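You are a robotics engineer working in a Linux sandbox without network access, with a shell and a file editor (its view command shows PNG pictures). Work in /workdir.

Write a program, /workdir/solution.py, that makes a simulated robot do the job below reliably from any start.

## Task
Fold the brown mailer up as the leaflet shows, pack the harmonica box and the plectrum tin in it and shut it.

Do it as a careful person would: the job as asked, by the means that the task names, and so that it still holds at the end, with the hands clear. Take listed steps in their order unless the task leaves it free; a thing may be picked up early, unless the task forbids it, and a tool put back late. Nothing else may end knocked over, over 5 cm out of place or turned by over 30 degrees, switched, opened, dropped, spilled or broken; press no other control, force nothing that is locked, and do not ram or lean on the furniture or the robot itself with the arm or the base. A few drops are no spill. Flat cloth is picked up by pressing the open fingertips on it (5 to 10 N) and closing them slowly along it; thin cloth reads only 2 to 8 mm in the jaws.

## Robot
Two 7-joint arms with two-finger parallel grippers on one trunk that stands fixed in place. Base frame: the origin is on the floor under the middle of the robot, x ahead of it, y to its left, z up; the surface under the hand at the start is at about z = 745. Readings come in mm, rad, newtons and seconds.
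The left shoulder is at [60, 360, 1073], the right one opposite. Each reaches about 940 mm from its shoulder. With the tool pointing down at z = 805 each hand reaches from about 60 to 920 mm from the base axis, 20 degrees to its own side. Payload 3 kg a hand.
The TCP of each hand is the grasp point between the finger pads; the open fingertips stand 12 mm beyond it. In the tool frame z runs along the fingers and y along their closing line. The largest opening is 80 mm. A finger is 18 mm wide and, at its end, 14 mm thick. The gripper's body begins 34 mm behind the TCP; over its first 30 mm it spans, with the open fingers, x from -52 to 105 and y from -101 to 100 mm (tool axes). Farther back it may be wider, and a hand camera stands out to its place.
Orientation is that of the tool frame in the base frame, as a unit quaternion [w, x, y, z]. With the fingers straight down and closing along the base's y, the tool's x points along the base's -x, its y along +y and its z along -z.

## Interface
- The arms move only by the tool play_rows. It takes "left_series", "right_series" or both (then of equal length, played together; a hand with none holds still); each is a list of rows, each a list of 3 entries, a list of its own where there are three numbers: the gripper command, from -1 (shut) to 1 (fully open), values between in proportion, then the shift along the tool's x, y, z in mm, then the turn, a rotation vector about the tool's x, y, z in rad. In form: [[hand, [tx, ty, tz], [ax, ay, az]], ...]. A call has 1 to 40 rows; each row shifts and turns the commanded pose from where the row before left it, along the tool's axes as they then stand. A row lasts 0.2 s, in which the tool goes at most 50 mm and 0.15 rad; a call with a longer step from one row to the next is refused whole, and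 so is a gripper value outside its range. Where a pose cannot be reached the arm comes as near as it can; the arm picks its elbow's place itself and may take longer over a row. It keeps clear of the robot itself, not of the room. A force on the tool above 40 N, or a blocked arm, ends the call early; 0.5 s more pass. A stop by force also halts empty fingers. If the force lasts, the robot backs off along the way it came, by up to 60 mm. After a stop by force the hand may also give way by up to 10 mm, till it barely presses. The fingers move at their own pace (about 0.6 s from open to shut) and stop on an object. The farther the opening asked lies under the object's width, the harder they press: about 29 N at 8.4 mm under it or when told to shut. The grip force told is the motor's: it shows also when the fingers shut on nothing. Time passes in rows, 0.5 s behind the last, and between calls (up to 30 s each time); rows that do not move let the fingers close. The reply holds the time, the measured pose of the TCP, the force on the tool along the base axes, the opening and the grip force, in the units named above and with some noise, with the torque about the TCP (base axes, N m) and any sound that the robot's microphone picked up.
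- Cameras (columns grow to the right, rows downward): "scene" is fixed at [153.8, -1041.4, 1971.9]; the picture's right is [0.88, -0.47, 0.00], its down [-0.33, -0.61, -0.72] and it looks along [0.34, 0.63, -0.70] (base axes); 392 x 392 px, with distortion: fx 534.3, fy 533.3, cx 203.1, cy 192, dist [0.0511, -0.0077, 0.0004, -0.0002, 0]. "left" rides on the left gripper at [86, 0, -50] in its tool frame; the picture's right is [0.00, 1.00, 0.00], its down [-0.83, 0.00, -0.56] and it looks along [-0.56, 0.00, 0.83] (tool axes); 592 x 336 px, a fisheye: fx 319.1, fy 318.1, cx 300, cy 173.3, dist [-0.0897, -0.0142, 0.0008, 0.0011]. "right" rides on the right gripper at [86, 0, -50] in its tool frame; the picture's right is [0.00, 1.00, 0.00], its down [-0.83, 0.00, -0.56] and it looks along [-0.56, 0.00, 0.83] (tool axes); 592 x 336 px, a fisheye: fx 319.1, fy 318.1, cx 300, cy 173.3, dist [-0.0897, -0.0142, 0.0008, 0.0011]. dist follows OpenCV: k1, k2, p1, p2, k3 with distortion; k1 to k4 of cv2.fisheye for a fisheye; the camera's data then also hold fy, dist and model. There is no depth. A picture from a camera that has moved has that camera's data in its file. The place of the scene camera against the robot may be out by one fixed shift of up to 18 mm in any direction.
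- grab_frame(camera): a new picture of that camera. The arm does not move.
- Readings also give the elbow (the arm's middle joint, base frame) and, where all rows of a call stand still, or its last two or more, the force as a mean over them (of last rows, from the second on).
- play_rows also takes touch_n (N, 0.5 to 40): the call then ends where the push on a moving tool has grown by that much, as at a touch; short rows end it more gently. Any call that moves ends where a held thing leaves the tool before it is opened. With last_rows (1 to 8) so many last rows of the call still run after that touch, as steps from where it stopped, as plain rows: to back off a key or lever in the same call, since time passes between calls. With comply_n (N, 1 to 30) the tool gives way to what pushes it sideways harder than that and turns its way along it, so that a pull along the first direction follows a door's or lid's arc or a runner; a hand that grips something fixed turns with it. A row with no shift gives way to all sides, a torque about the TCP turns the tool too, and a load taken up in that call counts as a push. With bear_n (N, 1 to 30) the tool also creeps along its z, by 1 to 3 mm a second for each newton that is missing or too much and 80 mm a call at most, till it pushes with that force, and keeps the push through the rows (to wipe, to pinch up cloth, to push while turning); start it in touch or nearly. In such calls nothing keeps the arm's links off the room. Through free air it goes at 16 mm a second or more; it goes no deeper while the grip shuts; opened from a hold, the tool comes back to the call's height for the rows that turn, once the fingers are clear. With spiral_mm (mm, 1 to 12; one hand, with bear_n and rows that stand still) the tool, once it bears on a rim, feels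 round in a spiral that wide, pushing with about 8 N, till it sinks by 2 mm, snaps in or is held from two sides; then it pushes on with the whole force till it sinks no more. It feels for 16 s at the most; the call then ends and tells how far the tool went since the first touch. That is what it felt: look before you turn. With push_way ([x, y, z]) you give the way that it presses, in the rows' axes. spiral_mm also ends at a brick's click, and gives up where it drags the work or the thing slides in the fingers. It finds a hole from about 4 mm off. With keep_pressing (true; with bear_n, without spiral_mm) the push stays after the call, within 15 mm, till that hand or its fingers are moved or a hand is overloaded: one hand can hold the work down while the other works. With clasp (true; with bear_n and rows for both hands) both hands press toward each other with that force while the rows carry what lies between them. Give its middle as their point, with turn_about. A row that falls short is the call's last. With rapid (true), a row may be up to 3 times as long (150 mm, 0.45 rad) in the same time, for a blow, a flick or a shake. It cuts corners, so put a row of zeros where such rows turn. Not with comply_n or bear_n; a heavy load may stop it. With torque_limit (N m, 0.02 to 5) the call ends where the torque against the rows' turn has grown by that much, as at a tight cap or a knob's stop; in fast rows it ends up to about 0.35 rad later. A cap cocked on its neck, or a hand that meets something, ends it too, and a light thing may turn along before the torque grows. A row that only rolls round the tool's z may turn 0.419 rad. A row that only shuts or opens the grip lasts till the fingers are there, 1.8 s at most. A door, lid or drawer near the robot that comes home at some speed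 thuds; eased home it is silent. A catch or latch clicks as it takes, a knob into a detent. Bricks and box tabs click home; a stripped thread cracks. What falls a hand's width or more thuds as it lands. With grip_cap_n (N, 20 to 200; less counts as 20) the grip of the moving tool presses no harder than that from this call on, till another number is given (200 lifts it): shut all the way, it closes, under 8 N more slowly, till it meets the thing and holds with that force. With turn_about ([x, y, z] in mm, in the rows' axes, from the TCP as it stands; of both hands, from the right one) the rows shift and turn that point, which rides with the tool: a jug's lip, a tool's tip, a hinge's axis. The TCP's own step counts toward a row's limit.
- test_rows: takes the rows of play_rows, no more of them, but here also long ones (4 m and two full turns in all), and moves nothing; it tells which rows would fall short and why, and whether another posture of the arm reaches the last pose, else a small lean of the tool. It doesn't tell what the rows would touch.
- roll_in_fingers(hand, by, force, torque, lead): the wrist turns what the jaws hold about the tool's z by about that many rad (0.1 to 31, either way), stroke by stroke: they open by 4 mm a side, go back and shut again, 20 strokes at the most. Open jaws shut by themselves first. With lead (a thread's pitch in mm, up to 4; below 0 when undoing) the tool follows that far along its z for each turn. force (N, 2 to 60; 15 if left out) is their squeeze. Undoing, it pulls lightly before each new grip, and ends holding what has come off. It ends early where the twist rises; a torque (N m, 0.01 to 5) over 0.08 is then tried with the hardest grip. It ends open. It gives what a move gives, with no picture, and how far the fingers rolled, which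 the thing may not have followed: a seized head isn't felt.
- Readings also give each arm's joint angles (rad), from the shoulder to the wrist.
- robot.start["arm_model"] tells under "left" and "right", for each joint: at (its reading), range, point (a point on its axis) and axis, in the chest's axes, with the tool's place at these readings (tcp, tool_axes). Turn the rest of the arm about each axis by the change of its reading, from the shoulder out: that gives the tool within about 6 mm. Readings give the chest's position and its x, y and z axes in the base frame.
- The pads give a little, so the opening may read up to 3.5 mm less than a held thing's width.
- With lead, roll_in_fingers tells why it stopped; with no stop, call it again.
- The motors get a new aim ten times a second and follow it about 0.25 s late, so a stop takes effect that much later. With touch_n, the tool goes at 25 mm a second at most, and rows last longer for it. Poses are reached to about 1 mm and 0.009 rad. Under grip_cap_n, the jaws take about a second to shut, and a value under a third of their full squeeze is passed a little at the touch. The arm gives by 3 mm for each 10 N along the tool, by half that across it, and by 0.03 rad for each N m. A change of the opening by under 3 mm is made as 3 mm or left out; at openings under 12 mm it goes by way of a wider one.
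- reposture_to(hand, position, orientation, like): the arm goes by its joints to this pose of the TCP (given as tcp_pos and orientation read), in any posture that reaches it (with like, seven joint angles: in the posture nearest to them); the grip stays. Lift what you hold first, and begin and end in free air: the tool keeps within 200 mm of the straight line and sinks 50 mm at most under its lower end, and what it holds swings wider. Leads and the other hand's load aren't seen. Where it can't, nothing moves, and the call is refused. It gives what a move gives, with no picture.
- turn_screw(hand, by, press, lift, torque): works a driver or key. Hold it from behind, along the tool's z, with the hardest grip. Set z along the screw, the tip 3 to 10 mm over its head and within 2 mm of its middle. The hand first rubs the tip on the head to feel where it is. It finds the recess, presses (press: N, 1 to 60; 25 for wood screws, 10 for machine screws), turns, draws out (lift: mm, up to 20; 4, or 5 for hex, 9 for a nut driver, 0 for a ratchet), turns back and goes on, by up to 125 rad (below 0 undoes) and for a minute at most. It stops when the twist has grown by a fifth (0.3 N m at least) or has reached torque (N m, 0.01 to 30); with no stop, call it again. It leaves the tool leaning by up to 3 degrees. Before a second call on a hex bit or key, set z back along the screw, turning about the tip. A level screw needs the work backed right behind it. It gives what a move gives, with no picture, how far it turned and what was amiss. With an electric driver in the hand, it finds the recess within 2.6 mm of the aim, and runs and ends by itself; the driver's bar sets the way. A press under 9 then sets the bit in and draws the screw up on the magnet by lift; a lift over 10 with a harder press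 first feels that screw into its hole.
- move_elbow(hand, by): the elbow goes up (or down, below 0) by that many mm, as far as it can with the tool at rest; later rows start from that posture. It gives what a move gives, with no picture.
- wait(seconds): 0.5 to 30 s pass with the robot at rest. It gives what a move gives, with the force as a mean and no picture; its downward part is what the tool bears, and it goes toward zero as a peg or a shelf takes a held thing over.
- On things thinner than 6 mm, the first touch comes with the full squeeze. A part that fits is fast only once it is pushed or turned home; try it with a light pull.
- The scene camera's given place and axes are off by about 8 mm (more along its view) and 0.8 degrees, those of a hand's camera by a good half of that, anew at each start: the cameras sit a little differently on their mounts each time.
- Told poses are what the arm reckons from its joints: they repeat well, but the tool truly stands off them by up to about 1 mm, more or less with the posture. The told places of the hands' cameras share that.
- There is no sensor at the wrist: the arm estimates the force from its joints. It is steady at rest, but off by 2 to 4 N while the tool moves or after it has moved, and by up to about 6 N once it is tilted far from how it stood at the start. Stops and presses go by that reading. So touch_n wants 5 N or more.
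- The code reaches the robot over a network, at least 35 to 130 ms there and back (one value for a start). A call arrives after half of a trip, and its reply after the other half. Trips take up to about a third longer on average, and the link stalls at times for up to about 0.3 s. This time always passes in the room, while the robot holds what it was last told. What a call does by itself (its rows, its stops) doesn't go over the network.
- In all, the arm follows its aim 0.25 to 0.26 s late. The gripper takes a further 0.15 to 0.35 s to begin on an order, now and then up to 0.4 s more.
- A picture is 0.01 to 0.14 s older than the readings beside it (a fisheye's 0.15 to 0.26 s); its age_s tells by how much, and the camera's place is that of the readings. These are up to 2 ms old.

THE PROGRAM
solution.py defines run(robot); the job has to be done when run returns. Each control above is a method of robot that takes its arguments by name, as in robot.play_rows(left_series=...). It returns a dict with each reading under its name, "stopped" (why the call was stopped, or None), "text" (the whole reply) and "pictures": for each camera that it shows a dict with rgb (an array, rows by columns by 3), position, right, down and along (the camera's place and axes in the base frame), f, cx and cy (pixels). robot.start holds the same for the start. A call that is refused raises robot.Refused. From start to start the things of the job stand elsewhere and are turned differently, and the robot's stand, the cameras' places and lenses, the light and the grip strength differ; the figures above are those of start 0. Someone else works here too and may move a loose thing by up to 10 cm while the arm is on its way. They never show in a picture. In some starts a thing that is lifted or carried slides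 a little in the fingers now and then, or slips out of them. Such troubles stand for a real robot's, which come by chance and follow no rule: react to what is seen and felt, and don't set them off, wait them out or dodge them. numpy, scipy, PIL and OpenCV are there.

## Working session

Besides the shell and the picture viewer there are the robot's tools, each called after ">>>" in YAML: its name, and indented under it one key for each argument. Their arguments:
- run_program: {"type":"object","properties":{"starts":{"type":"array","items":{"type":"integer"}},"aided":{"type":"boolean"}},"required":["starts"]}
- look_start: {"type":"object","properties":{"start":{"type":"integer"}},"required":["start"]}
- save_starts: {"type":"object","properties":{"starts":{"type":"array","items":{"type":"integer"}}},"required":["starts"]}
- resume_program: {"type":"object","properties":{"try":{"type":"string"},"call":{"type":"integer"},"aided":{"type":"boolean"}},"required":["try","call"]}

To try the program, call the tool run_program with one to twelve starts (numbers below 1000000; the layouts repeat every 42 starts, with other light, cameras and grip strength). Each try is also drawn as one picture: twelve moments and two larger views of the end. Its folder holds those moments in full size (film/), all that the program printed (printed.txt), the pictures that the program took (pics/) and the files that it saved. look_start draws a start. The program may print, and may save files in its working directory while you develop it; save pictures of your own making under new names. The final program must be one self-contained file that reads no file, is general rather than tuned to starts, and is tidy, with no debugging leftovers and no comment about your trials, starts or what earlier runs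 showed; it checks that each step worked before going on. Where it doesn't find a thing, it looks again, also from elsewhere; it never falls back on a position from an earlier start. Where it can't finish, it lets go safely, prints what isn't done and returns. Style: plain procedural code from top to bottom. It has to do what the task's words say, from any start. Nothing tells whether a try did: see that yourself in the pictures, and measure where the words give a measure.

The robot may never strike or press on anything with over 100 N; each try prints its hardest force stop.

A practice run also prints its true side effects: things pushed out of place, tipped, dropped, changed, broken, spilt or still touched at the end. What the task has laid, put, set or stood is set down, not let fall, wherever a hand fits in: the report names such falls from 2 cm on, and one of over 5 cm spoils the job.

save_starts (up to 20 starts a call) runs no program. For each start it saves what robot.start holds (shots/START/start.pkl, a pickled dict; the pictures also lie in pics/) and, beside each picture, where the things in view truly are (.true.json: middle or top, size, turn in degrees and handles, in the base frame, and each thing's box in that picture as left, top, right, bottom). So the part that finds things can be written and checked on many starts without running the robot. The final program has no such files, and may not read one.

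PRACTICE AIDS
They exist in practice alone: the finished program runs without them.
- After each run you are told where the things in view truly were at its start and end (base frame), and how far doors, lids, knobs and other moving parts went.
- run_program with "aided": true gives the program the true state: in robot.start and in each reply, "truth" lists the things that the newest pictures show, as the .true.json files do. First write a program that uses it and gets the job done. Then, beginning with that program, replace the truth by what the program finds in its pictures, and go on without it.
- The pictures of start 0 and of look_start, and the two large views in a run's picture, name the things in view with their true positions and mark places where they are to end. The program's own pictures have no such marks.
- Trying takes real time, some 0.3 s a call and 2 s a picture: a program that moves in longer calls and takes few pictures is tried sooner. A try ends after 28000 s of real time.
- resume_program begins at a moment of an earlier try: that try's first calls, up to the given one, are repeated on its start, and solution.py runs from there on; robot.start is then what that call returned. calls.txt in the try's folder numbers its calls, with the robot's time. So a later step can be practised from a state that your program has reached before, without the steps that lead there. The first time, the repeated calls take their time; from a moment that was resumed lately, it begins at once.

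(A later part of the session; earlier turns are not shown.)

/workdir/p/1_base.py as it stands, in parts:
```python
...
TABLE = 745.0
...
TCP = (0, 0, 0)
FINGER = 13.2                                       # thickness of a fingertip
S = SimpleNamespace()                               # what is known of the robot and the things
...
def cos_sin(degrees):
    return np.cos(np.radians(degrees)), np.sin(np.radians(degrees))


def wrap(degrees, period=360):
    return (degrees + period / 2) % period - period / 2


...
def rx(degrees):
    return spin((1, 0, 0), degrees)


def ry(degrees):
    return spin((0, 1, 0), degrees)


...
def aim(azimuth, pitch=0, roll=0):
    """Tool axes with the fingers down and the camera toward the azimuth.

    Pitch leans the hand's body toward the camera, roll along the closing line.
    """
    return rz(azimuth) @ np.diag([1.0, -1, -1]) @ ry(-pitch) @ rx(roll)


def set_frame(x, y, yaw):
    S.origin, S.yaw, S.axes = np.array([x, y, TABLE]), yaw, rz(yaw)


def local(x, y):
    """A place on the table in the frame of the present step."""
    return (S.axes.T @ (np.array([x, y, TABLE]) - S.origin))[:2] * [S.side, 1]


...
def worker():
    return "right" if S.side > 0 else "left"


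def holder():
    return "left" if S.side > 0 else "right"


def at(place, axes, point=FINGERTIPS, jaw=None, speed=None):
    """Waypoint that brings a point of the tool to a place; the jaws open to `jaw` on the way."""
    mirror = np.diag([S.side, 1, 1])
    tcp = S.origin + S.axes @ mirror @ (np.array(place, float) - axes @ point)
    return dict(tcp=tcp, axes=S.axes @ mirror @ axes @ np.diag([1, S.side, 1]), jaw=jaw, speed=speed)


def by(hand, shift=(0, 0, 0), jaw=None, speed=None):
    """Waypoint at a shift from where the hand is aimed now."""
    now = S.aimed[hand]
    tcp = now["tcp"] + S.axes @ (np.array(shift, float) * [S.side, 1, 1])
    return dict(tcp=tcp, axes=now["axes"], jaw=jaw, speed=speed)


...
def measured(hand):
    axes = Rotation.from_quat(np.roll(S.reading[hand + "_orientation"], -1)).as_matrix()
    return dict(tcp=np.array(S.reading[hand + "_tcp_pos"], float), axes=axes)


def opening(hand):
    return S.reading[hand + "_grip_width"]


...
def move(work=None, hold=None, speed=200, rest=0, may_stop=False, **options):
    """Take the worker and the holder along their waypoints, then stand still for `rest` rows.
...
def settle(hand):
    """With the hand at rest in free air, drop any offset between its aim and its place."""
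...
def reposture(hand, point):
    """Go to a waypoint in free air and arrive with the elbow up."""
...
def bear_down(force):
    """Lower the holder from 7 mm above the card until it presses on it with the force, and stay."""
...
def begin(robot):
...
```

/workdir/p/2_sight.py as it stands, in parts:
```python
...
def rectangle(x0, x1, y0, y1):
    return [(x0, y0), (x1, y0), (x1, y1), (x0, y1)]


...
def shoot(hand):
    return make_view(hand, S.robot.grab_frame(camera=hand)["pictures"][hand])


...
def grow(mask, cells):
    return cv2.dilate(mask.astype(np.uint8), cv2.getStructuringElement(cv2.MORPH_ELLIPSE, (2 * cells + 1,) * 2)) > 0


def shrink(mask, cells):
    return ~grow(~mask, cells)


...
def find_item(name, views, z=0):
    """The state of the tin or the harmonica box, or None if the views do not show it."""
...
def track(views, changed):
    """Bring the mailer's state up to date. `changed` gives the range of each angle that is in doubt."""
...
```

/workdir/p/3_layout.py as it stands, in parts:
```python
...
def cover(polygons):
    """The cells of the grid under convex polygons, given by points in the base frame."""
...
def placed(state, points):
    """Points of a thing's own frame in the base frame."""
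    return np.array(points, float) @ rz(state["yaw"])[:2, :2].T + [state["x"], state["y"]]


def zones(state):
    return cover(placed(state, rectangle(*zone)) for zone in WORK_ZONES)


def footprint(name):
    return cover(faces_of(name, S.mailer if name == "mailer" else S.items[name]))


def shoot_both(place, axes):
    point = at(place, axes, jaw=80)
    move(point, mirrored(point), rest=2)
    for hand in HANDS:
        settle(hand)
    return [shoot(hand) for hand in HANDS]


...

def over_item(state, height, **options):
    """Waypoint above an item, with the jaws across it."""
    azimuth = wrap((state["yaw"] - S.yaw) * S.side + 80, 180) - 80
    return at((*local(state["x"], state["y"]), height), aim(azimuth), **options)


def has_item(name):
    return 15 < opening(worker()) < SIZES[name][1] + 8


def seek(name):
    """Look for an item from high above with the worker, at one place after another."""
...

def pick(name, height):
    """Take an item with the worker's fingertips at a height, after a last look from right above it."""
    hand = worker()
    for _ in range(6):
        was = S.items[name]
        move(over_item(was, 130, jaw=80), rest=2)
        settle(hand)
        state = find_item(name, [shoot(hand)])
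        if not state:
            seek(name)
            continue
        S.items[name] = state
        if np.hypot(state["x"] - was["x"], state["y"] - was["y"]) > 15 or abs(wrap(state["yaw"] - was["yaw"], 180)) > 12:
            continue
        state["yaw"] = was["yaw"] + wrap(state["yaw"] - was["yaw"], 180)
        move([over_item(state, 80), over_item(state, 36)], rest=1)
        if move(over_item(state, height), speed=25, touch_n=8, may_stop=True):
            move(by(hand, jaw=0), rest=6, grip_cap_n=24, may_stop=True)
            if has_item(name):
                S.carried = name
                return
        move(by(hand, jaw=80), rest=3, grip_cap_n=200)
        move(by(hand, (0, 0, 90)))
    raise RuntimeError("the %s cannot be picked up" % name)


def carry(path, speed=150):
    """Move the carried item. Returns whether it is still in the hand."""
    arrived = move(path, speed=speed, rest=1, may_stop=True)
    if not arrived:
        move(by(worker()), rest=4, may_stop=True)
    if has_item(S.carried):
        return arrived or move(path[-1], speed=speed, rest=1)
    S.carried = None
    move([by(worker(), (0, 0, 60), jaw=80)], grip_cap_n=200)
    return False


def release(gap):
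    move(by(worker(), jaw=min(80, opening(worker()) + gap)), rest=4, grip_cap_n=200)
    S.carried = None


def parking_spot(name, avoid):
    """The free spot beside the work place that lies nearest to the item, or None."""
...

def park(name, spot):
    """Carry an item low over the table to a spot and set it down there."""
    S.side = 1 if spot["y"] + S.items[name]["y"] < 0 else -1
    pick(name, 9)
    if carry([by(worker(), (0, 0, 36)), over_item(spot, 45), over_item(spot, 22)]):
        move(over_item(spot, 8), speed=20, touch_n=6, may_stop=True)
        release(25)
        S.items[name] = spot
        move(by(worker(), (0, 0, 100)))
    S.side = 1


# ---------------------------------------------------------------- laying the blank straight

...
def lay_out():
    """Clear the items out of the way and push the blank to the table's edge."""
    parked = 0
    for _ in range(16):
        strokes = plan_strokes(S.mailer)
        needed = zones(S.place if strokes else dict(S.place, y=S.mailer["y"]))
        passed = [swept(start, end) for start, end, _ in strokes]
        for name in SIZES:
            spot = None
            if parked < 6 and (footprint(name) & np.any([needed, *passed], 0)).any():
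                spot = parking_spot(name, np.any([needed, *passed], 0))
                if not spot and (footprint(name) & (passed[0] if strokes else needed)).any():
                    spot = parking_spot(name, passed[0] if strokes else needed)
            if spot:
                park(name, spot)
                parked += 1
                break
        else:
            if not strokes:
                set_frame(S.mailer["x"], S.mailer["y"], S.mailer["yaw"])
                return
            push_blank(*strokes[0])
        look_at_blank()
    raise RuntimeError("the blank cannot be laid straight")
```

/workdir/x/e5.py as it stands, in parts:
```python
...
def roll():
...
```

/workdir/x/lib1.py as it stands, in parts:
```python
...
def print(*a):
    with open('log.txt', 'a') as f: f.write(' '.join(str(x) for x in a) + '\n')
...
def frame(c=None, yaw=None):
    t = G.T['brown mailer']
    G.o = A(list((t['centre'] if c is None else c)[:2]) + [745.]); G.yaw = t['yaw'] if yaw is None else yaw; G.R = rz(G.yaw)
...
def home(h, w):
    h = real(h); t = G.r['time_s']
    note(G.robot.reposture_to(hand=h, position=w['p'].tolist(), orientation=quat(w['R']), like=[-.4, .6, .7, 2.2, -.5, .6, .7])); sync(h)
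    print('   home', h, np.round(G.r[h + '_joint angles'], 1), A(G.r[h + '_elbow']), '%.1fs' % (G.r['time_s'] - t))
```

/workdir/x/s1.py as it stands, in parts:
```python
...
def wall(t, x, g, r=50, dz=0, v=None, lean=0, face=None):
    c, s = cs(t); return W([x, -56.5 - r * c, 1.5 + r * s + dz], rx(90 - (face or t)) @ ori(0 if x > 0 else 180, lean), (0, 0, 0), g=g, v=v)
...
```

View /workdir/v/a.png

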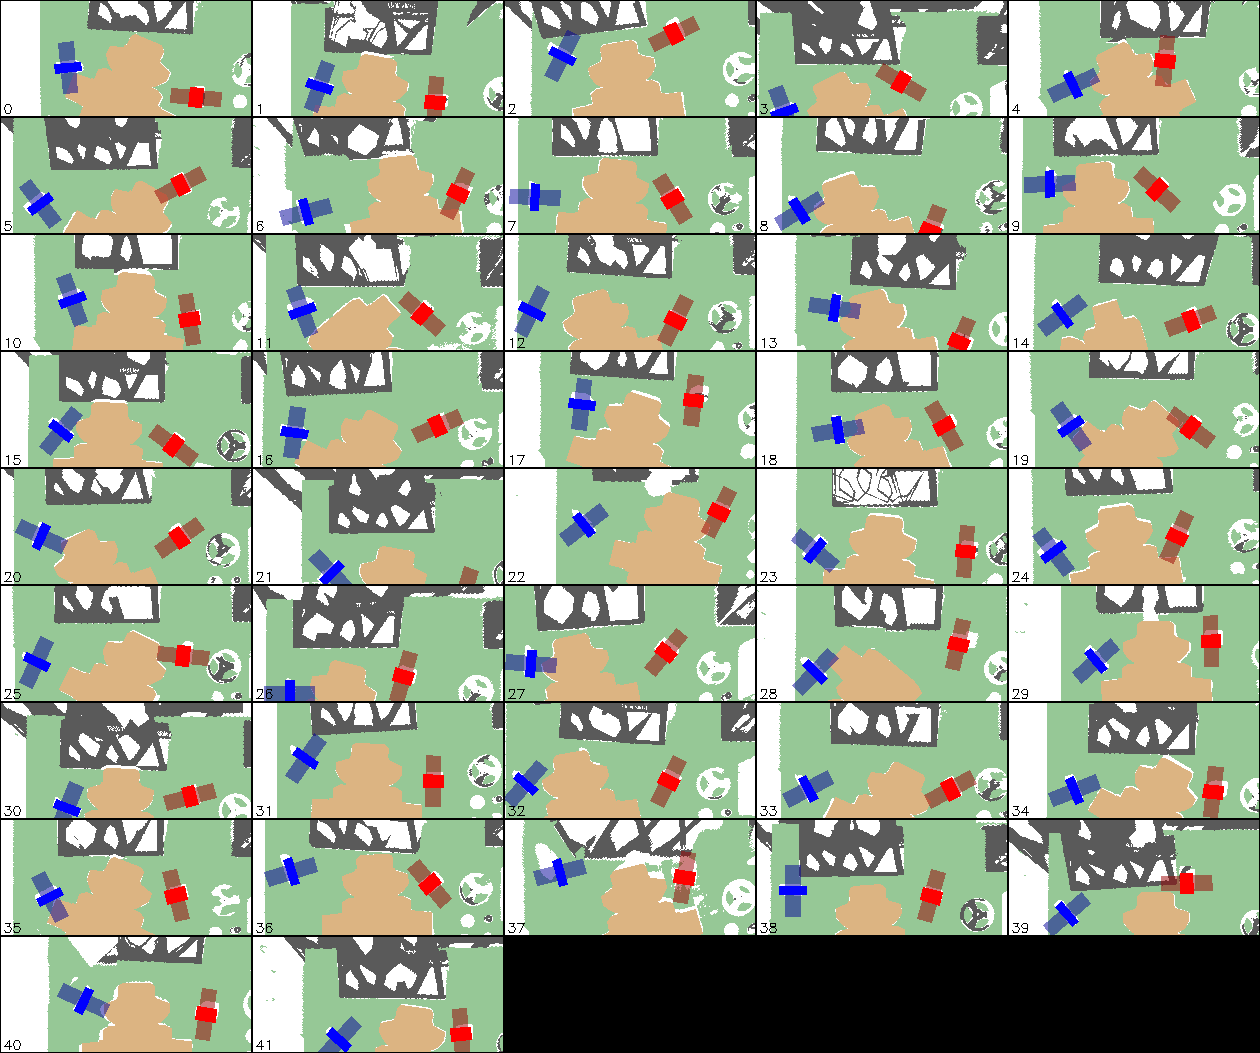

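```bash
cd /workdir/p && python3 - <<'EOF'
s=open('3_layout.py').read()
a=s.index("def over_item"); b=s.index("def has_item")
s=s[:a]+'''def cramped(name):
    """Whether an upright hand on the item would reach over a big thing nearby."""
    body = cover([placed(S.items[name], rectangle(-29, 29, -101, 101))])
    return (body & grow(shrink(S.clutter, 10), 10)).any()


def over_item(state, height, lean=0, **options):
    """Waypoint above an item with the jaws across it. A leaning hand takes it by its near end."""
    azimuth = wrap((state["yaw"] - S.yaw) * S.side + 80, 180) - 80
    x, y = local(state["x"], state["y"]) + 1.5 * lean * np.array(cos_sin(azimuth))
    return at((x, y, height), aim(azimuth, lean), **options)


'''+s[b:]
a=s.index("def pick("); b=s.index("def carry(")
s=s[:a]+'''def pick(name, height, lean=0):
    """Take an item with the worker's fingertips at a height, after a last look from right above it."""
    hand = worker()
    for _ in range(6):
        was = S.items[name]
        move(over_item(was, 130, lean, jaw=80), rest=2)
        settle(hand)
        state = find_item(name, [shoot(hand)])
        if not state:
            seek(name)
            continue
        S.items[name] = state
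        if np.hypot(state["x"] - was["x"], state["y"] - was["y"]) > 20:
            continue
        move([over_item(state, 90, lean), over_item(state, 36, lean)], rest=1)
        if move(over_item(state, height, lean), speed=25, touch_n=8, may_stop=True):
            move(by(hand, jaw=0), rest=6, grip_cap_n=24, may_stop=True)
            if has_item(name):
                S.carried = name
                return
        move(by(hand, jaw=80), rest=3, grip_cap_n=200)
        move(by(hand, (0, 0, 90)))
    raise RuntimeError("the %s cannot be picked up" % name)


'''+s[b:]
a=s.index("def park("); b=s.index("# ---------------------------------------------------------------- laying")
s=s[:a]+'''def park(name, spot):
    """Carry an item low over the table to a spot and set it down there."""
    lean = 15 if cramped(name) else 0
    pick(name, 9, lean)
    if carry([by(worker(), (0, -2 * lean, 36)), over_item(spot, 45, lean), over_item(spot, 22, lean)]):
        move(over_item(spot, 8, lean), speed=20, touch_n=6, may_stop=True)
        release(25)
        S.items[name] = spot
        move(by(worker(), (0, 0, 100)))


'''+s[b:]
s=s.replace('''            if parked < 6 and (footprint(name) & np.any([needed, *passed], 0)).any():''','''            if parked < 6 and (cramped(name) or (footprint(name) & np.any([needed, *passed], 0)).any()):''')
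s=s.replace('''                park(name, spot)
                parked += 1
''','''                S.side = 1 if spot["y"] + S.items[name]["y"] < 0 else -1
                park(name, spot)
                S.side, parked = 1, parked + 1
''')
open('3_layout.py','w').write(s)
EOF
cat > 4_fold.py <<'EOF'
# ---------------------------------------------------------------- watching and holding the mailer

DOWN = aim(-90)             # fingers down, closing along X, camera toward the robot


def near(panel):
    """The name of a panel on the worker's side."""
    return worker() + " " + panel


def angle_of(panel):
    return S.mailer.get(panel, 0)


def look(changed=None):
    """Look at the mailer with the worker, and with the holder if it is free, and take up its frame."""
    views = []
    for place, azimuth in (((190, -30, 250), -30), ((150, -90, 330), -65), ((230, 60, 320), 0)):
        if S.holding:
            move(at(place, aim(azimuth), jaw=80), rest=2)
            settle(worker())
            views.append(shoot(worker()))
        else:
            views += shoot_both(place, aim(azimuth))
        if track(views, changed or {}):
            set_frame(S.mailer["x"], S.mailer["y"], S.mailer["yaw"])
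            return
    raise RuntimeError("the mailer does not look as it should")


def back_off():
    """After a move was cut short, take the worker, and a holder that has no hold, up and away."""
    for hand, outward in ((worker(), 1), (holder(), -1))[:1 if S.holding else 2]:
        S.aimed[hand] = measured(hand)
        for point in (by(hand, jaw=max(S.jaw[hand], 30)), by(hand, (15 * outward, 0, 40), speed=40),
                      by(hand, (60 * outward, 0, 110), speed=100)):
            move(*([point, None] if outward > 0 else [None, point]), rest=2, may_stop=True)


def fold(step, panel, expected, least, also=()):
    """Do a step until a look shows that it has folded a panel by the least angle."""
    for _ in range(3):
        try:
            step()
        except RuntimeError as trouble:
            print("Trouble with the %s: %s" % (panel, trouble))
            back_off()
        S.mailer[panel] = expected
        look({panel: (0, expected + 25), **dict(also)})
        if angle_of(panel) >= least:
            return
    raise RuntimeError("the %s does not stay folded" % panel)


def hold_flap():
    """Press the holder's side of the blank on the table."""
    axes = aim(180, 15)
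    move(hold=[at((-200, 0, 110), axes, jaw=70), at((-195, 0, 40), axes), at((-195, 0, 10), axes, speed=120)], rest=2)
    bear_down(15)
    S.holding = True


def lift_off_flap():
    move([by(worker(), (0, 0, 12), speed=40), by(worker(), (0, 0, 90), speed=120), at((280, 0, 150), DOWN)])


# ---------------------------------------------------------------- front and back wall

def peg(angle, x=54, lift=0, speed=None):
    """Waypoint with a finger under the tuck flap's side, where it holds lid and back wall at an angle."""
    c, s = cos_sin(angle)
    below = np.interp(angle, [15, 90, 120, 170], [9, 10, 10, 2])
    axes = aim(-90, 0, np.interp(angle, [115, 165], [-62, -15]))
    return at((x, 56.5 + 203 * c + below * s, 1.5 + 203 * s - below * c + lift), axes, (0, -40, 12), 80, speed)


def start_back_wall():
    """Tip the blank over the table's edge to get a finger under the lid, and crease the back wall."""
    lay_out()
    move([at((220, 200, 160), DOWN), peg(14, 110, 30), peg(14, 100)],
         [at((-30, -108, 70), DOWN, jaw=10), at((-30, -108, 8), DOWN), at((-30, -108, -9), DOWN, speed=30)], rest=1)
    move(peg(14, speed=60))
    axes = aim(-90, -5)
    move(hold=[at((-30, -108, 8), DOWN, speed=40), at((-30, -108, 35), DOWN),
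               at((-15, -15, 35), axes, jaw=80), at((-15, -15, 10), axes, speed=120)], rest=2)
    bear_down(15)
    move([peg(angle, speed=120) for angle in (30, 45, 60, 75)]
         + [peg(50), peg(30), peg(18), peg(18, 100), peg(18, 150, 40)])
    way, axes = S.place["x"] - S.mailer["x"], aim(-90, -3)
    move(hold=[by(holder(), (0, 0, 13), speed=50), at((0, 36, 9), axes, speed=120)], rest=1)
    move(hold=[at((0, 38, 2.8), axes, speed=15), at((0, 50 + way, 2.8), axes, speed=70),
               at((0, 46 + way, 2.8), axes, speed=40), at((0, 40 + way, 20), axes, speed=60),
               at((-60, 10 + way, 110), DOWN)])
    x, y = placed(S.mailer, (0, way))
    S.mailer.update(x=x, y=y)
    set_frame(x, y, S.yaw)


def on_front(angle, x, jaw, reach=50, lift=0, lean=0, facing=None, speed=None):
    """Waypoint with the jaws astride the front wall at an angle, `reach` from its crease."""
    c, s = cos_sin(angle)
    axes = rx(90 - (facing or angle)) @ aim(0 if x > 0 else 180, lean)
    return at((x, -56.5 - reach * c, 1.5 + reach * s + lift), axes, TCP, jaw, speed)


def fold_front_wall():
    """Rock the blank onto its lid, which lifts the front wall into the jaws, and bend that past upright."""
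    c, s = cos_sin(angle_of("back"))
    edge, axes = np.array([40, 56.5 - 163 * c, 1.5 + 163 * s]), rx(32) @ aim(0)
    move([at((220, -40, 190), aim(-30)), at((130, -120, 190), aim(0, 0, 20)), at(edge - 70 * axes[:, 2], axes, TCP, 60)],
         [at((-40, 100, 70), DOWN, jaw=80), at((-40, 98, 45 * s / c + 14), DOWN), at((-40, 102, 4.5), DOWN, speed=40)])
    move(at(edge, axes, TCP, speed=80))
    move(hold=[at((-40, 102, 70), DOWN, speed=120), at((-220, 40, 140), DOWN)])
    move(by(worker(), jaw=0), rest=4)
    if not 1.5 < opening(worker()) < 6:
        raise RuntimeError("the front wall is not in the jaws")
    move([on_front(62, 40, 0, lift=6), on_front(75, 40, 0, lift=3), on_front(90, 40, 0, lift=3)], speed=80, rest=1)
    move([on_front(angle, 40, 0, lift=3) for angle in (105, 115, 125)], speed=100, rest=1)
    move([on_front(angle, 40, 0, lift=2) for angle in (105, 85, 66)], speed=150)
    move(on_front(66, 40, 40, lift=2), rest=3)
    move([on_front(66, 40, 40, 110), at((200, -60, 170), aim(-30))])


def fold_back_wall():
    """Swing the lid far over, so that the back wall stays nearly upright."""
    start = angle_of("back") - 7
    move([at((260, 100, 200), DOWN), peg(start, 120, 30), peg(start, 100), peg(start, speed=60)])
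    move([peg(angle) for angle in (35, 50, 65, 80, 95, 110, 125, 140) if angle > start], speed=150, rest=1)
    move([peg(146), peg(152)], speed=70, rest=1)
    move([peg(angle) for angle in (140, 125, 110, 95, 80, 65)] + [peg(65, 170)])


# ---------------------------------------------------------------- ears

HAND_CORNERS = np.array([(x, side * y, z) for side in (-1, 1) for x, y, z in (
    (9, 53, 12), (-9, 53, 12), (22, 100, -34), (-22, 100, -34), (29, 100, -48), (-29, 100, -48), (105, 22, -40))])

# An ear's angle, how far from its wall's crease the finger meets it, and the hand's azimuth, pitch and roll.
BACK_EAR_PATH = ((0, 24, 0, 30, -17), (15, 22, -15, 30, -20), (30, 20, -30, 28, -27), (45, 17, -45, 22, -30),
                 (60, 15, -60, 20, -31), (75, 15, -68, 16, -34), (90, 15, -76, 10, -38), (105, 15, -85, 4, -41),
                 (120, 15, -94, 0, -43), (135, 14, -105, 0, -43), (155, 14, -115, 0, -43), (176, 15, -122, 0, -43))
FRONT_EAR_PATH = ((0, 24, -135, 0, -32), (15, 22, -135, -4, -30), (30, 20, -130, -8, -30), (45, 17, -120, -14, -30),
                  (60, 15, -110, -12, -30), (75, 15, -105, -10, -30), (90, 15, -105, -10, -30),
                  (105, 15, -105, -10, -30), (120, 15, -105, -10, -25), (135, 14, -105, -10, -20),
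                  (150, 14, -105, -10, -18))


def touching(place, normal, axes, finger, gap):
    """Where the TCP is when the tip of one wide open finger lies against a panel, whose normal points away from it."""
    corners = np.array([(x, finger * y, 12) for x in (-8.8, 8.8) for y in (40, 40 + FINGER)]) @ axes.T
    ahead = corners @ normal
    contact = np.average(corners, 0, np.exp((ahead - ahead.max()) / 2))
    return place - contact + normal * (contact @ normal - ahead.max() - 1.5 - gap)


def on_ear(end, wall, entry, out=38, gap=0, speed=None):
    """Waypoint with a finger on the outer face of the back (end=1) or front (end=-1) wall's ear."""
    ear, height, *orientation = entry
    c, s = cos_sin(wall + 8 * cos_sin(ear)[0])
    up, inward = np.array([0, end * c, s]), np.array([0, -end * s, c])
    c, s = cos_sin(ear)
    along, normal, axes = [c, 0, 0] + s * inward, c * inward - [s, 0, 0], aim(*orientation)
    tcp = touching([85, end * 56.5, 1.5] + height * up + out * along, normal, axes, -1, gap)
    lowest = (HAND_CORNERS @ axes.T + tcp)[:, 2].min()
    return at(tcp + up * max(0, 10 - lowest) / up[2], axes, TCP, 80, speed)


def sweep_ear(end, wall, path, approach):
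    """Push an ear round until it nearly lies on its wall; it springs back to about a right angle."""
    move([approach, on_ear(end, wall, path[0], 105, 10), on_ear(end, wall, path[0], 70, 10),
          on_ear(end, wall, path[0], gap=10, speed=80)])
    move([on_ear(end, wall, entry) for entry in path], speed=90, rest=1)
    move([on_ear(end, wall, entry, gap=2) for entry in path[-2:3:-1]]
         + [on_ear(end, wall, path[4], gap=12), at((220, end * 20, 130), aim(-90, 0, -20))], speed=120)


def fold_back_ear():
    sweep_ear(1, 67, BACK_EAR_PATH, at((300, 80, 150), aim(-45, 15)))


def fold_front_ear():
    sweep_ear(-1, np.clip(angle_of("front"), 50, 68), FRONT_EAR_PATH, at((240, -80, 120), aim(-120, 0, -25)))


# ---------------------------------------------------------------- side walls

def front_hold(angle, jaw=0, reach=30, lift=0.5, **options):
    return on_front(angle, -63.5, jaw, reach, lift, lean=12, **options)


def close_on_front(reach):
    move(hold=by(holder(), jaw=0), rest=4)
    if not 1.5 < opening(holder()) < 6:
        raise RuntimeError("the front wall is not in the holder's jaws")
    S.holding, S.front_reach = True, reach


def hold_leaning_front():
    """Take the front wall so deep that the holder's body also comes down on the ears beside it."""
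    reposture(holder(), at((-260, 0, 180), DOWN))
    move(hold=[at((-160, -30, 170), aim(-135, 10)), front_hold(72, 70, 50, 70, facing=82),
               front_hold(72, 70, 50, -2, facing=82, speed=80), front_hold(82, 24, 50, speed=60),
               front_hold(82, 10, 38, speed=60)], rest=1)
    move(hold=front_hold(82, 10, speed=10), rest=1)
    close_on_front(30)


def hold_upright_front():
    reposture(holder(), at((-260, 0, 180), DOWN))
    move(hold=[at((-160, -30, 170), aim(-135, 10)), front_hold(85, 36, 38, 70), front_hold(85, 36, 38, speed=80)], rest=1)
    close_on_front(38)
    move(hold=front_hold(92, reach=38, speed=30), rest=1)


def let_go_of_front():
    move(by(worker(), jaw=30), rest=3)
    move([by(worker(), (8, 0, 70), speed=120), at((160, -30, 170), aim(-45, 10)), at((260, 0, 170), DOWN)])


def straighten_walls():
    """Raise the back wall by the lid and turn the front wall upright, whose ear then keeps both so."""
    reposture(worker(), at((280, 0, 150), DOWN))
    move([at((260, 100, 200), DOWN), peg(45, 150), peg(45)] + [peg(angle, speed=120) for angle in (60, 80, 95)], rest=1)
    move(hold=front_hold(92, speed=30), rest=1)
    move([peg(80), peg(60), peg(60, 170), at((260, 0, 180), DOWN)])


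def under_wall(angle, reach=116, speed=None):
    """Waypoint with the shut fingers under the side wall's flap, which stands at an angle."""
    c, s = cos_sin(angle)
    below = 1.5 + 14 * max(0, cos_sin(60 - angle)[1])
    return at((88 + reach * c + below * s, -4, 1.5 + reach * s - below * c), aim(-90, 9, -30), (0, FINGER, 12), 0, speed)


def raise_side_wall():
    """Tilt the mailer by its front wall to get the worker under the flap, and push that upright."""
    level = by(holder(), speed=40)
    pivot = S.origin + S.axes @ [-88 * S.side, 0, 0]
    tilt = S.axes @ ry(-15 * S.side) @ S.axes.T
    tilted = dict(level, tcp=pivot + tilt @ (level["tcp"] - pivot), axes=tilt @ level["axes"])
    move([under_wall(25, 190), under_wall(19, 145)], tilted, rest=1)
    move(under_wall(19, speed=60))
    move(hold=level, rest=1)
    move([under_wall(angle) for angle in (30, 45, 60, 75, 90)], speed=100, rest=1)


def over_wall(angle, reach, lean, jaw=46):
    """Waypoint with the outer finger on the inner wall, which is bent by an angle over the upright outer one."""
    (c, s), (half_c, half_s) = cos_sin(angle), cos_sin(angle / 2)
    axes, normal = aim(-90, np.interp(angle, [75, 130], [9, 2]), -lean), np.array([c, 0, s])
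    edges = np.array([(0, jaw / 2, 12), (0, jaw / 2 + FINGER, 12)])
    clear = edges @ axes.T @ normal
    contact = np.average(edges, 0, np.exp((clear.min() - clear) / 1.5))
    place = [88 - 6.5 * half_s - reach * s, np.interp(angle, [75, 130], [-4, 3]), 65 + 6.5 * half_c + reach * c]
    return at(place + normal * (1.5 + contact @ axes.T @ normal - clear.min()), axes, contact, jaw)


def astride_wall(x, z, jaw, lean=0, speed=None):
    return at((x, 3, z), aim(-90, 1, lean), jaw=jaw, speed=speed)


def roll_inner_wall():
    """Bend the inner wall over and down into the box, until the jaws have both walls between them."""
    move([over_wall(0, 46, 30, jaw) for jaw in (12, 24, 36, 46)], speed=60)
    move([over_wall(*entry) for entry in ((15, 44, 30), (30, 43, 28), (45, 42, 26), (60, 42, 24), (75, 41, 22),
                                          (90, 38, 20), (105, 37, 16), (120, 40, 10), (135, 46, 4, 42))], speed=60, rest=1)
    for z, jaw in ((30, 34), (28, 26), (27, 18)):
        move(astride_wall(91 - jaw / 2, z, jaw), speed=30, rest=2)
    if opening(worker()) > 25:
        raise RuntimeError("the inner wall is jammed")


def latch_inner_wall():
    """Pinch the walls together and press on their top with the palm, until both tabs click into the floor."""
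    S.clicks = 0
    for depth in (15, 13, 11):
        move([astride_wall(84, 27, 28, 8), astride_wall(86, 26, 32, 15)], speed=60, may_stop=True)
        move(astride_wall(90, 25, 0, 15), speed=15, rest=4, may_stop=True)
        if opening(worker()) < 20:
            move(astride_wall(84.8, 24, 4), speed=50, rest=1, may_stop=True)
            move(astride_wall(84.8, depth, 4), speed=8, rest=2, may_stop=True)
        if S.clicks >= 2:
            move(astride_wall(84.8, 20, 14), speed=20, rest=4, may_stop=True)
            move(astride_wall(84.8, 11, 14), speed=8, rest=2, may_stop=True)
            break
    move(astride_wall(84.8, 24, 30), speed=30, rest=3, may_stop=True)
    move([astride_wall(84.8, 100, 30, speed=100), at((220, 0, 150), DOWN)])
    if S.clicks < 2:
        raise RuntimeError("the tabs of the %s do not click home" % near("inner wall"))


def fold_side_wall():
    raise_side_wall()
    roll_inner_wall()
    latch_inner_wall()
    S.mailer.update({near(panel): 90 for panel in ("outer", "top", "inner", "front ear", "back ear")}, front=90, back=88)
    look({near("outer"): (0, 100)})
    if angle_of(near("outer")) < 75:
        raise RuntimeError("the %s wall does not stay up" % worker())


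# ---------------------------------------------------------------- the lid's flaps

def fold_wing():
    """Push a wing of the upright lid round and pinch it flat; it springs back to a right angle."""
    axes, lid, height = aim(0, 70), 55, 102

    def pushing(angle, out, gap=0):
        c, s = cos_sin(angle)
        x, y, _ = touching(np.array([77 + out * c, lid - out * s, 0]), np.array([-s, -c, 0]), axes, 1, gap)
        return at((x, y, height + 4), axes, TCP, 80)

    def pinching(y, jaw, x=55, speed=None):
        return at((x, y, height), axes, jaw=jaw, speed=speed)

    move([at((240, 60, 170), aim(-30, 35)), pushing(0, 100, 22), pushing(0, 36, 22)])
    move([pushing(*entry) for entry in ((0, 36), (20, 38), (40, 40), (60, 40), (80, 40), (100, 40), (115, 38), (130, 33))],
         speed=90, rest=1)
    move([pinching(62, 60), pinching(57, 40), pinching(54, 20)], speed=20, rest=2)
    move(pinching(53.5, 0), rest=4)
    move(pinching(53.5, 60), rest=3)
    move([pinching(60, 80, 110, 80), pinching(40, 80, 200)])


def hold_top():
    """Press on the top of the holder's side wall, with the hand lying low beside the box."""
    axes, edge = aim(0, -70), (-8.8, 0, 12)
    reposture(holder(), at((-260, 0, 180), DOWN))
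    move(hold=[at((-220, -10, 150), ry(-35) @ aim(-45)), at((-190, -10, 120), axes, edge, 60),
               at((-86.5, -10, 88), axes, edge), at((-86.5, -10, 73.5), axes, edge, speed=60)], rest=2)
    bear_down(18)
    S.holding = True


def lift_off_top():
    move([by(worker(), (0, 0, 12), speed=40), by(worker(), (25, 0, 35), speed=80),
          at((220, -10, 150), ry(35) @ aim(-135)), at((260, -10, 170), DOWN)])


def fold_tuck():
    """Pull the lid far back by its tuck flap, held upright, which creases the flap and leaves the box wide open."""
    def holding(lean, jaw=None, lift=0, speed=None):
        c, s = cos_sin(lean)
        return at((0, np.interp(lean, [-3, 30], [57, 61]) + 109.5 * s, 101 + 109.5 * c + lift), aim(0), TCP, jaw, speed)

    start = -3 if abs(angle_of("lid")) < 12 else -angle_of("lid")
    move([at((200, 40, 290), aim(0, 20)), holding(start, 60, 60), holding(start, speed=100)], rest=1)
    move(by(worker(), jaw=0), rest=4)
    if not 1.5 < opening(worker()) < 6:
        raise RuntimeError("the tuck flap is not in the jaws")
    move([holding(lean) for lean in (10, 25, 40, 55, 70, 85, 100, 108) if lean > start], speed=110, rest=1)
    move([holding(lean) for lean in (95, 80, 65, 55)], speed=130, rest=1)
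    move(holding(55, 40), rest=3)
    move([holding(55, lift=60), at((170, 60, 250), aim(-15))])
    S.mailer["lid"] = -54


EOF
cat > 5_pack.py <<'EOF'
# ---------------------------------------------------------------- packing and shutting

def work_on_side_of(name):
    """Make the hand on an item's side the worker."""
    if local(S.items[name]["x"], S.items[name]["y"])[0] < 0:
        S.side = -S.side
        hold_top()
        lift_off_top()


def look_inside(name):
    """Where an item lies in the box, as X, Y and its turn against the X axis, or None."""
    move(at((45, 0, 200), aim(0, -12), jaw=80), rest=2)
    state = find_item(name, [shoot(worker())], 3)
    if not state:
        return None
    S.items[name] = state
    x, y = local(state["x"], state["y"])
    return (x, y, wrap((state["yaw"] - S.yaw) * S.side, 180)) if abs(x) < 80 and abs(y) < 55 else None


def put_in(name, grip_height, way_down):
    """Fetch an item and let it go low in the box, until a look shows it there."""
    for _ in range(4):
        work_on_side_of(name)
        spot = parking_spot(name, zones(S.mailer)) if cramped(name) else None
        move(at((200, 60, 230), aim(-40)))
        if spot:
            park(name, spot)
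        pick(name, grip_height)
        azimuth = wrap((S.items[name]["yaw"] - S.yaw) * S.side + 80, 180) - 80
        if carry([by(worker(), (0, 0, 40)), at((210, 20, 60), aim(azimuth / 2)), at((190, 0, 95), aim(0)),
                  at((0, 0, 95), aim(0))]) and carry(way_down(), 40):
            release(5)
            move([at((0, 0, 75), aim(0), speed=80), at((0, 0, 120), aim(0))])
        else:
            move(by(worker(), (0, 0, 60)))
        place = look_inside(name)
        if place:
            return place
    raise RuntimeError("the %s does not get into the box" % name)


def pack_tin():
    """Set the tin in the middle, the only place where the hand fits, and push it to the back wall."""
    place = put_in(TIN, 8, lambda: [at((0, 1, 60), aim(0), speed=100), at((0, 1, 22), aim(0))])
    axes, finger = aim(0, 0, -7), (0, -40 - FINGER, 12)
    for _ in range(3):
        x, y, turn = place
        if y > 23 and abs(turn) < 12:
            return
        x = np.clip(x, -30, 30)
        move([at((x, -35, 75), axes, finger, 80), at((x, -35, 30), axes, finger, speed=100),
              at((x, -35, 17), axes, finger, speed=40)], rest=1)
        move(at((x, 3, 15), axes, finger), speed=40, rest=1)
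        move([at((x, -8, 18), axes, finger, speed=60), at((x, -8, 100), axes, finger)])
        place = look_inside(TIN) or place
    raise RuntimeError("the tin leaves no room for the harmonica box")


def pack_harmonica():
    axes = aim(0, 0, -8)
    put_in(HARMONICA, 13, lambda: [at((0, -12, 60), axes, speed=100), at((0, -14, 42), axes), at((0, -16.5, 31.5), axes)])


def on_lid(lid, tuck, lean, gap=0, speed=None):
    """Waypoint with the front finger on the tuck flap and, once the lid tips forward, the other on the lid."""
    c, s = cos_sin(lid)
    crease, top = np.array([0, 56.5 - 109.5 * s, 65 + 109.5 * c]), np.array([0, c, s])
    c, s = cos_sin(lid + tuck)
    along, outward, axes = np.array([0, -s, c]), np.array([0, c, s]), aim(0, 0, -lean)
    tilt = abs(axes[:, 1] @ outward) * FINGER / 2
    place = crease + 42 * along - axes[:, 1] * FINGER / 2 + outward * (1.5 + gap + tilt)
    jaw = 80 if lid < 25 else min(80, (2.5 - top @ (place - crease)) / cos_sin(lid + lean)[0])
    return at(place, axes, (0, jaw / 2, 12), jaw, speed)


def shut_lid():
    """Swing the lid over with the tuck flap bent in, so that it slips behind the front wall, and press it home."""
    start, tuck = min(angle_of("lid"), 30) - 5, angle_of("tuck")
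    move([at((170, 140, 210), aim(0), jaw=80), at((0, 220, 205 + max(start + 58, 0)), aim(0, 0, -5)),
          on_lid(start, tuck, 5, 10)])
    move([on_lid(*entry) for entry in ((-55, 52, 5), (-40, 58, 10), (-25, 62, 15), (-10, 66, 18), (5, 70, 18),
                                       (18, 76, 15), (30, 84, 10), (40, 94, 0), (48, 105, -8), (54, 112, -12),
                                       (60, 113, -15), (66, 111, -15)) if entry[0] > start], speed=80, rest=1)
    jaw = S.jaw[worker()]
    reach = (120.5 - jaw * cos_sin(15)[0]) / cos_sin(70)[1]

    def pressing(lid, further=0, speed=25):
        c, s = cos_sin(lid)
        place = (0, 56.5 - (reach + further) * s + 1.5 * c, 65 + (reach + further) * c + 1.5 * s)
        return at(place, aim(0, 0, 15), (0, -jaw / 2, 12), speed=speed)

    move([pressing(68, 3, 30), pressing(75, speed=40), pressing(83), pressing(90), pressing(92)], rest=2)
    move([pressing(88, speed=10), pressing(80, speed=20), by(worker(), (0, -5, 70)), at((200, -10, 200), aim(-30))])
    S.mailer["tuck"] = 88


# ---------------------------------------------------------------- the job

def fold_end_walls():
    fold(start_back_wall, "back", 22, 10, {"tip": (0, 30)})
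    S.mailer["tip"] = 0
    fold(fold_front_wall, "front", 61, 45, {"tip": (0, 30)})
    hold_flap()
    S.mailer["tip"] = 0
    fold(fold_back_wall, "back", 72, 55)


def fold_ears():
    for side in (1, -1):
        if side != S.side:
            S.side = side
            move(hold=at((-260, -20, 160), aim(-120, 5)))
            hold_flap()
            lift_off_flap()
        fold(fold_back_ear, near("back ear"), 85, 55, {"back": (45, 90)})
        fold(fold_front_ear, near("front ear"), 85, 55, {"front": (35, 80)})


def fold_side_walls():
    S.side = 1
    hold_leaning_front()
    lift_off_flap()
    straighten_walls()
    S.mailer.update(front=91, back=84)
    look({"back": (55, 95)})
    fold_side_wall()
    S.side = -1
    let_go_of_front()
    S.holding = False
    look()
    reposture(worker(), at((280, 0, 150), DOWN))
    hold_upright_front()
    fold_side_wall()


def fold_lid_flaps():
    fold(fold_wing, near("wing"), 92, 70)
    S.side = 1
    hold_top()
    let_go_of_front()
    fold(fold_wing, near("wing"), 92, 70)
    fold(fold_tuck, "tuck", 53, 30, {"lid": (-80, 10)})


def shut():
    look()
    fold(shut_lid, "lid", 90, 84, {"tuck": (30, 95)})
    S.side = -S.side
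    lift_off_top()
    S.holding = False


def let_go():
    """Set down what is carried and take both hands up and clear."""
    if S.carried:
        move(by(worker(), (0, 0, TABLE + 19 - measured(worker())["tcp"][2])), speed=25, touch_n=6, may_stop=True)
        release(6)
    S.holding = False
    back_off()


STEPS = ((survey, "finding the things"), (fold_end_walls, "folding the front and back walls up"),
         (fold_ears, "folding the ears in"), (fold_side_walls, "folding the side walls"),
         (fold_lid_flaps, "folding the lid's flaps"), (pack_tin, "packing the plectrum tin"),
         (pack_harmonica, "packing the harmonica box"), (shut, "shutting the mailer"))


def run(robot):
    begin(robot)
    for done, (step, _) in enumerate(STEPS):
        try:
            step()
        except (RuntimeError, robot.Refused) as trouble:
            print("Stopped: %s. Not done: %s." % (trouble, "; ".join(what for _, what in STEPS[done:])))
            let_go()
            return
    print("The mailer is folded, packed and shut.")
EOF
cd /workdir; cat p/[1-5]_*.py > /tmp/all.py; python3 -m pyflakes /tmp/all.py 2>&1 | head; wc /tmp/all.py
```

```text
python3.13: No module named pyflakes
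 1330  7665 59111 /tmp/all.py
```

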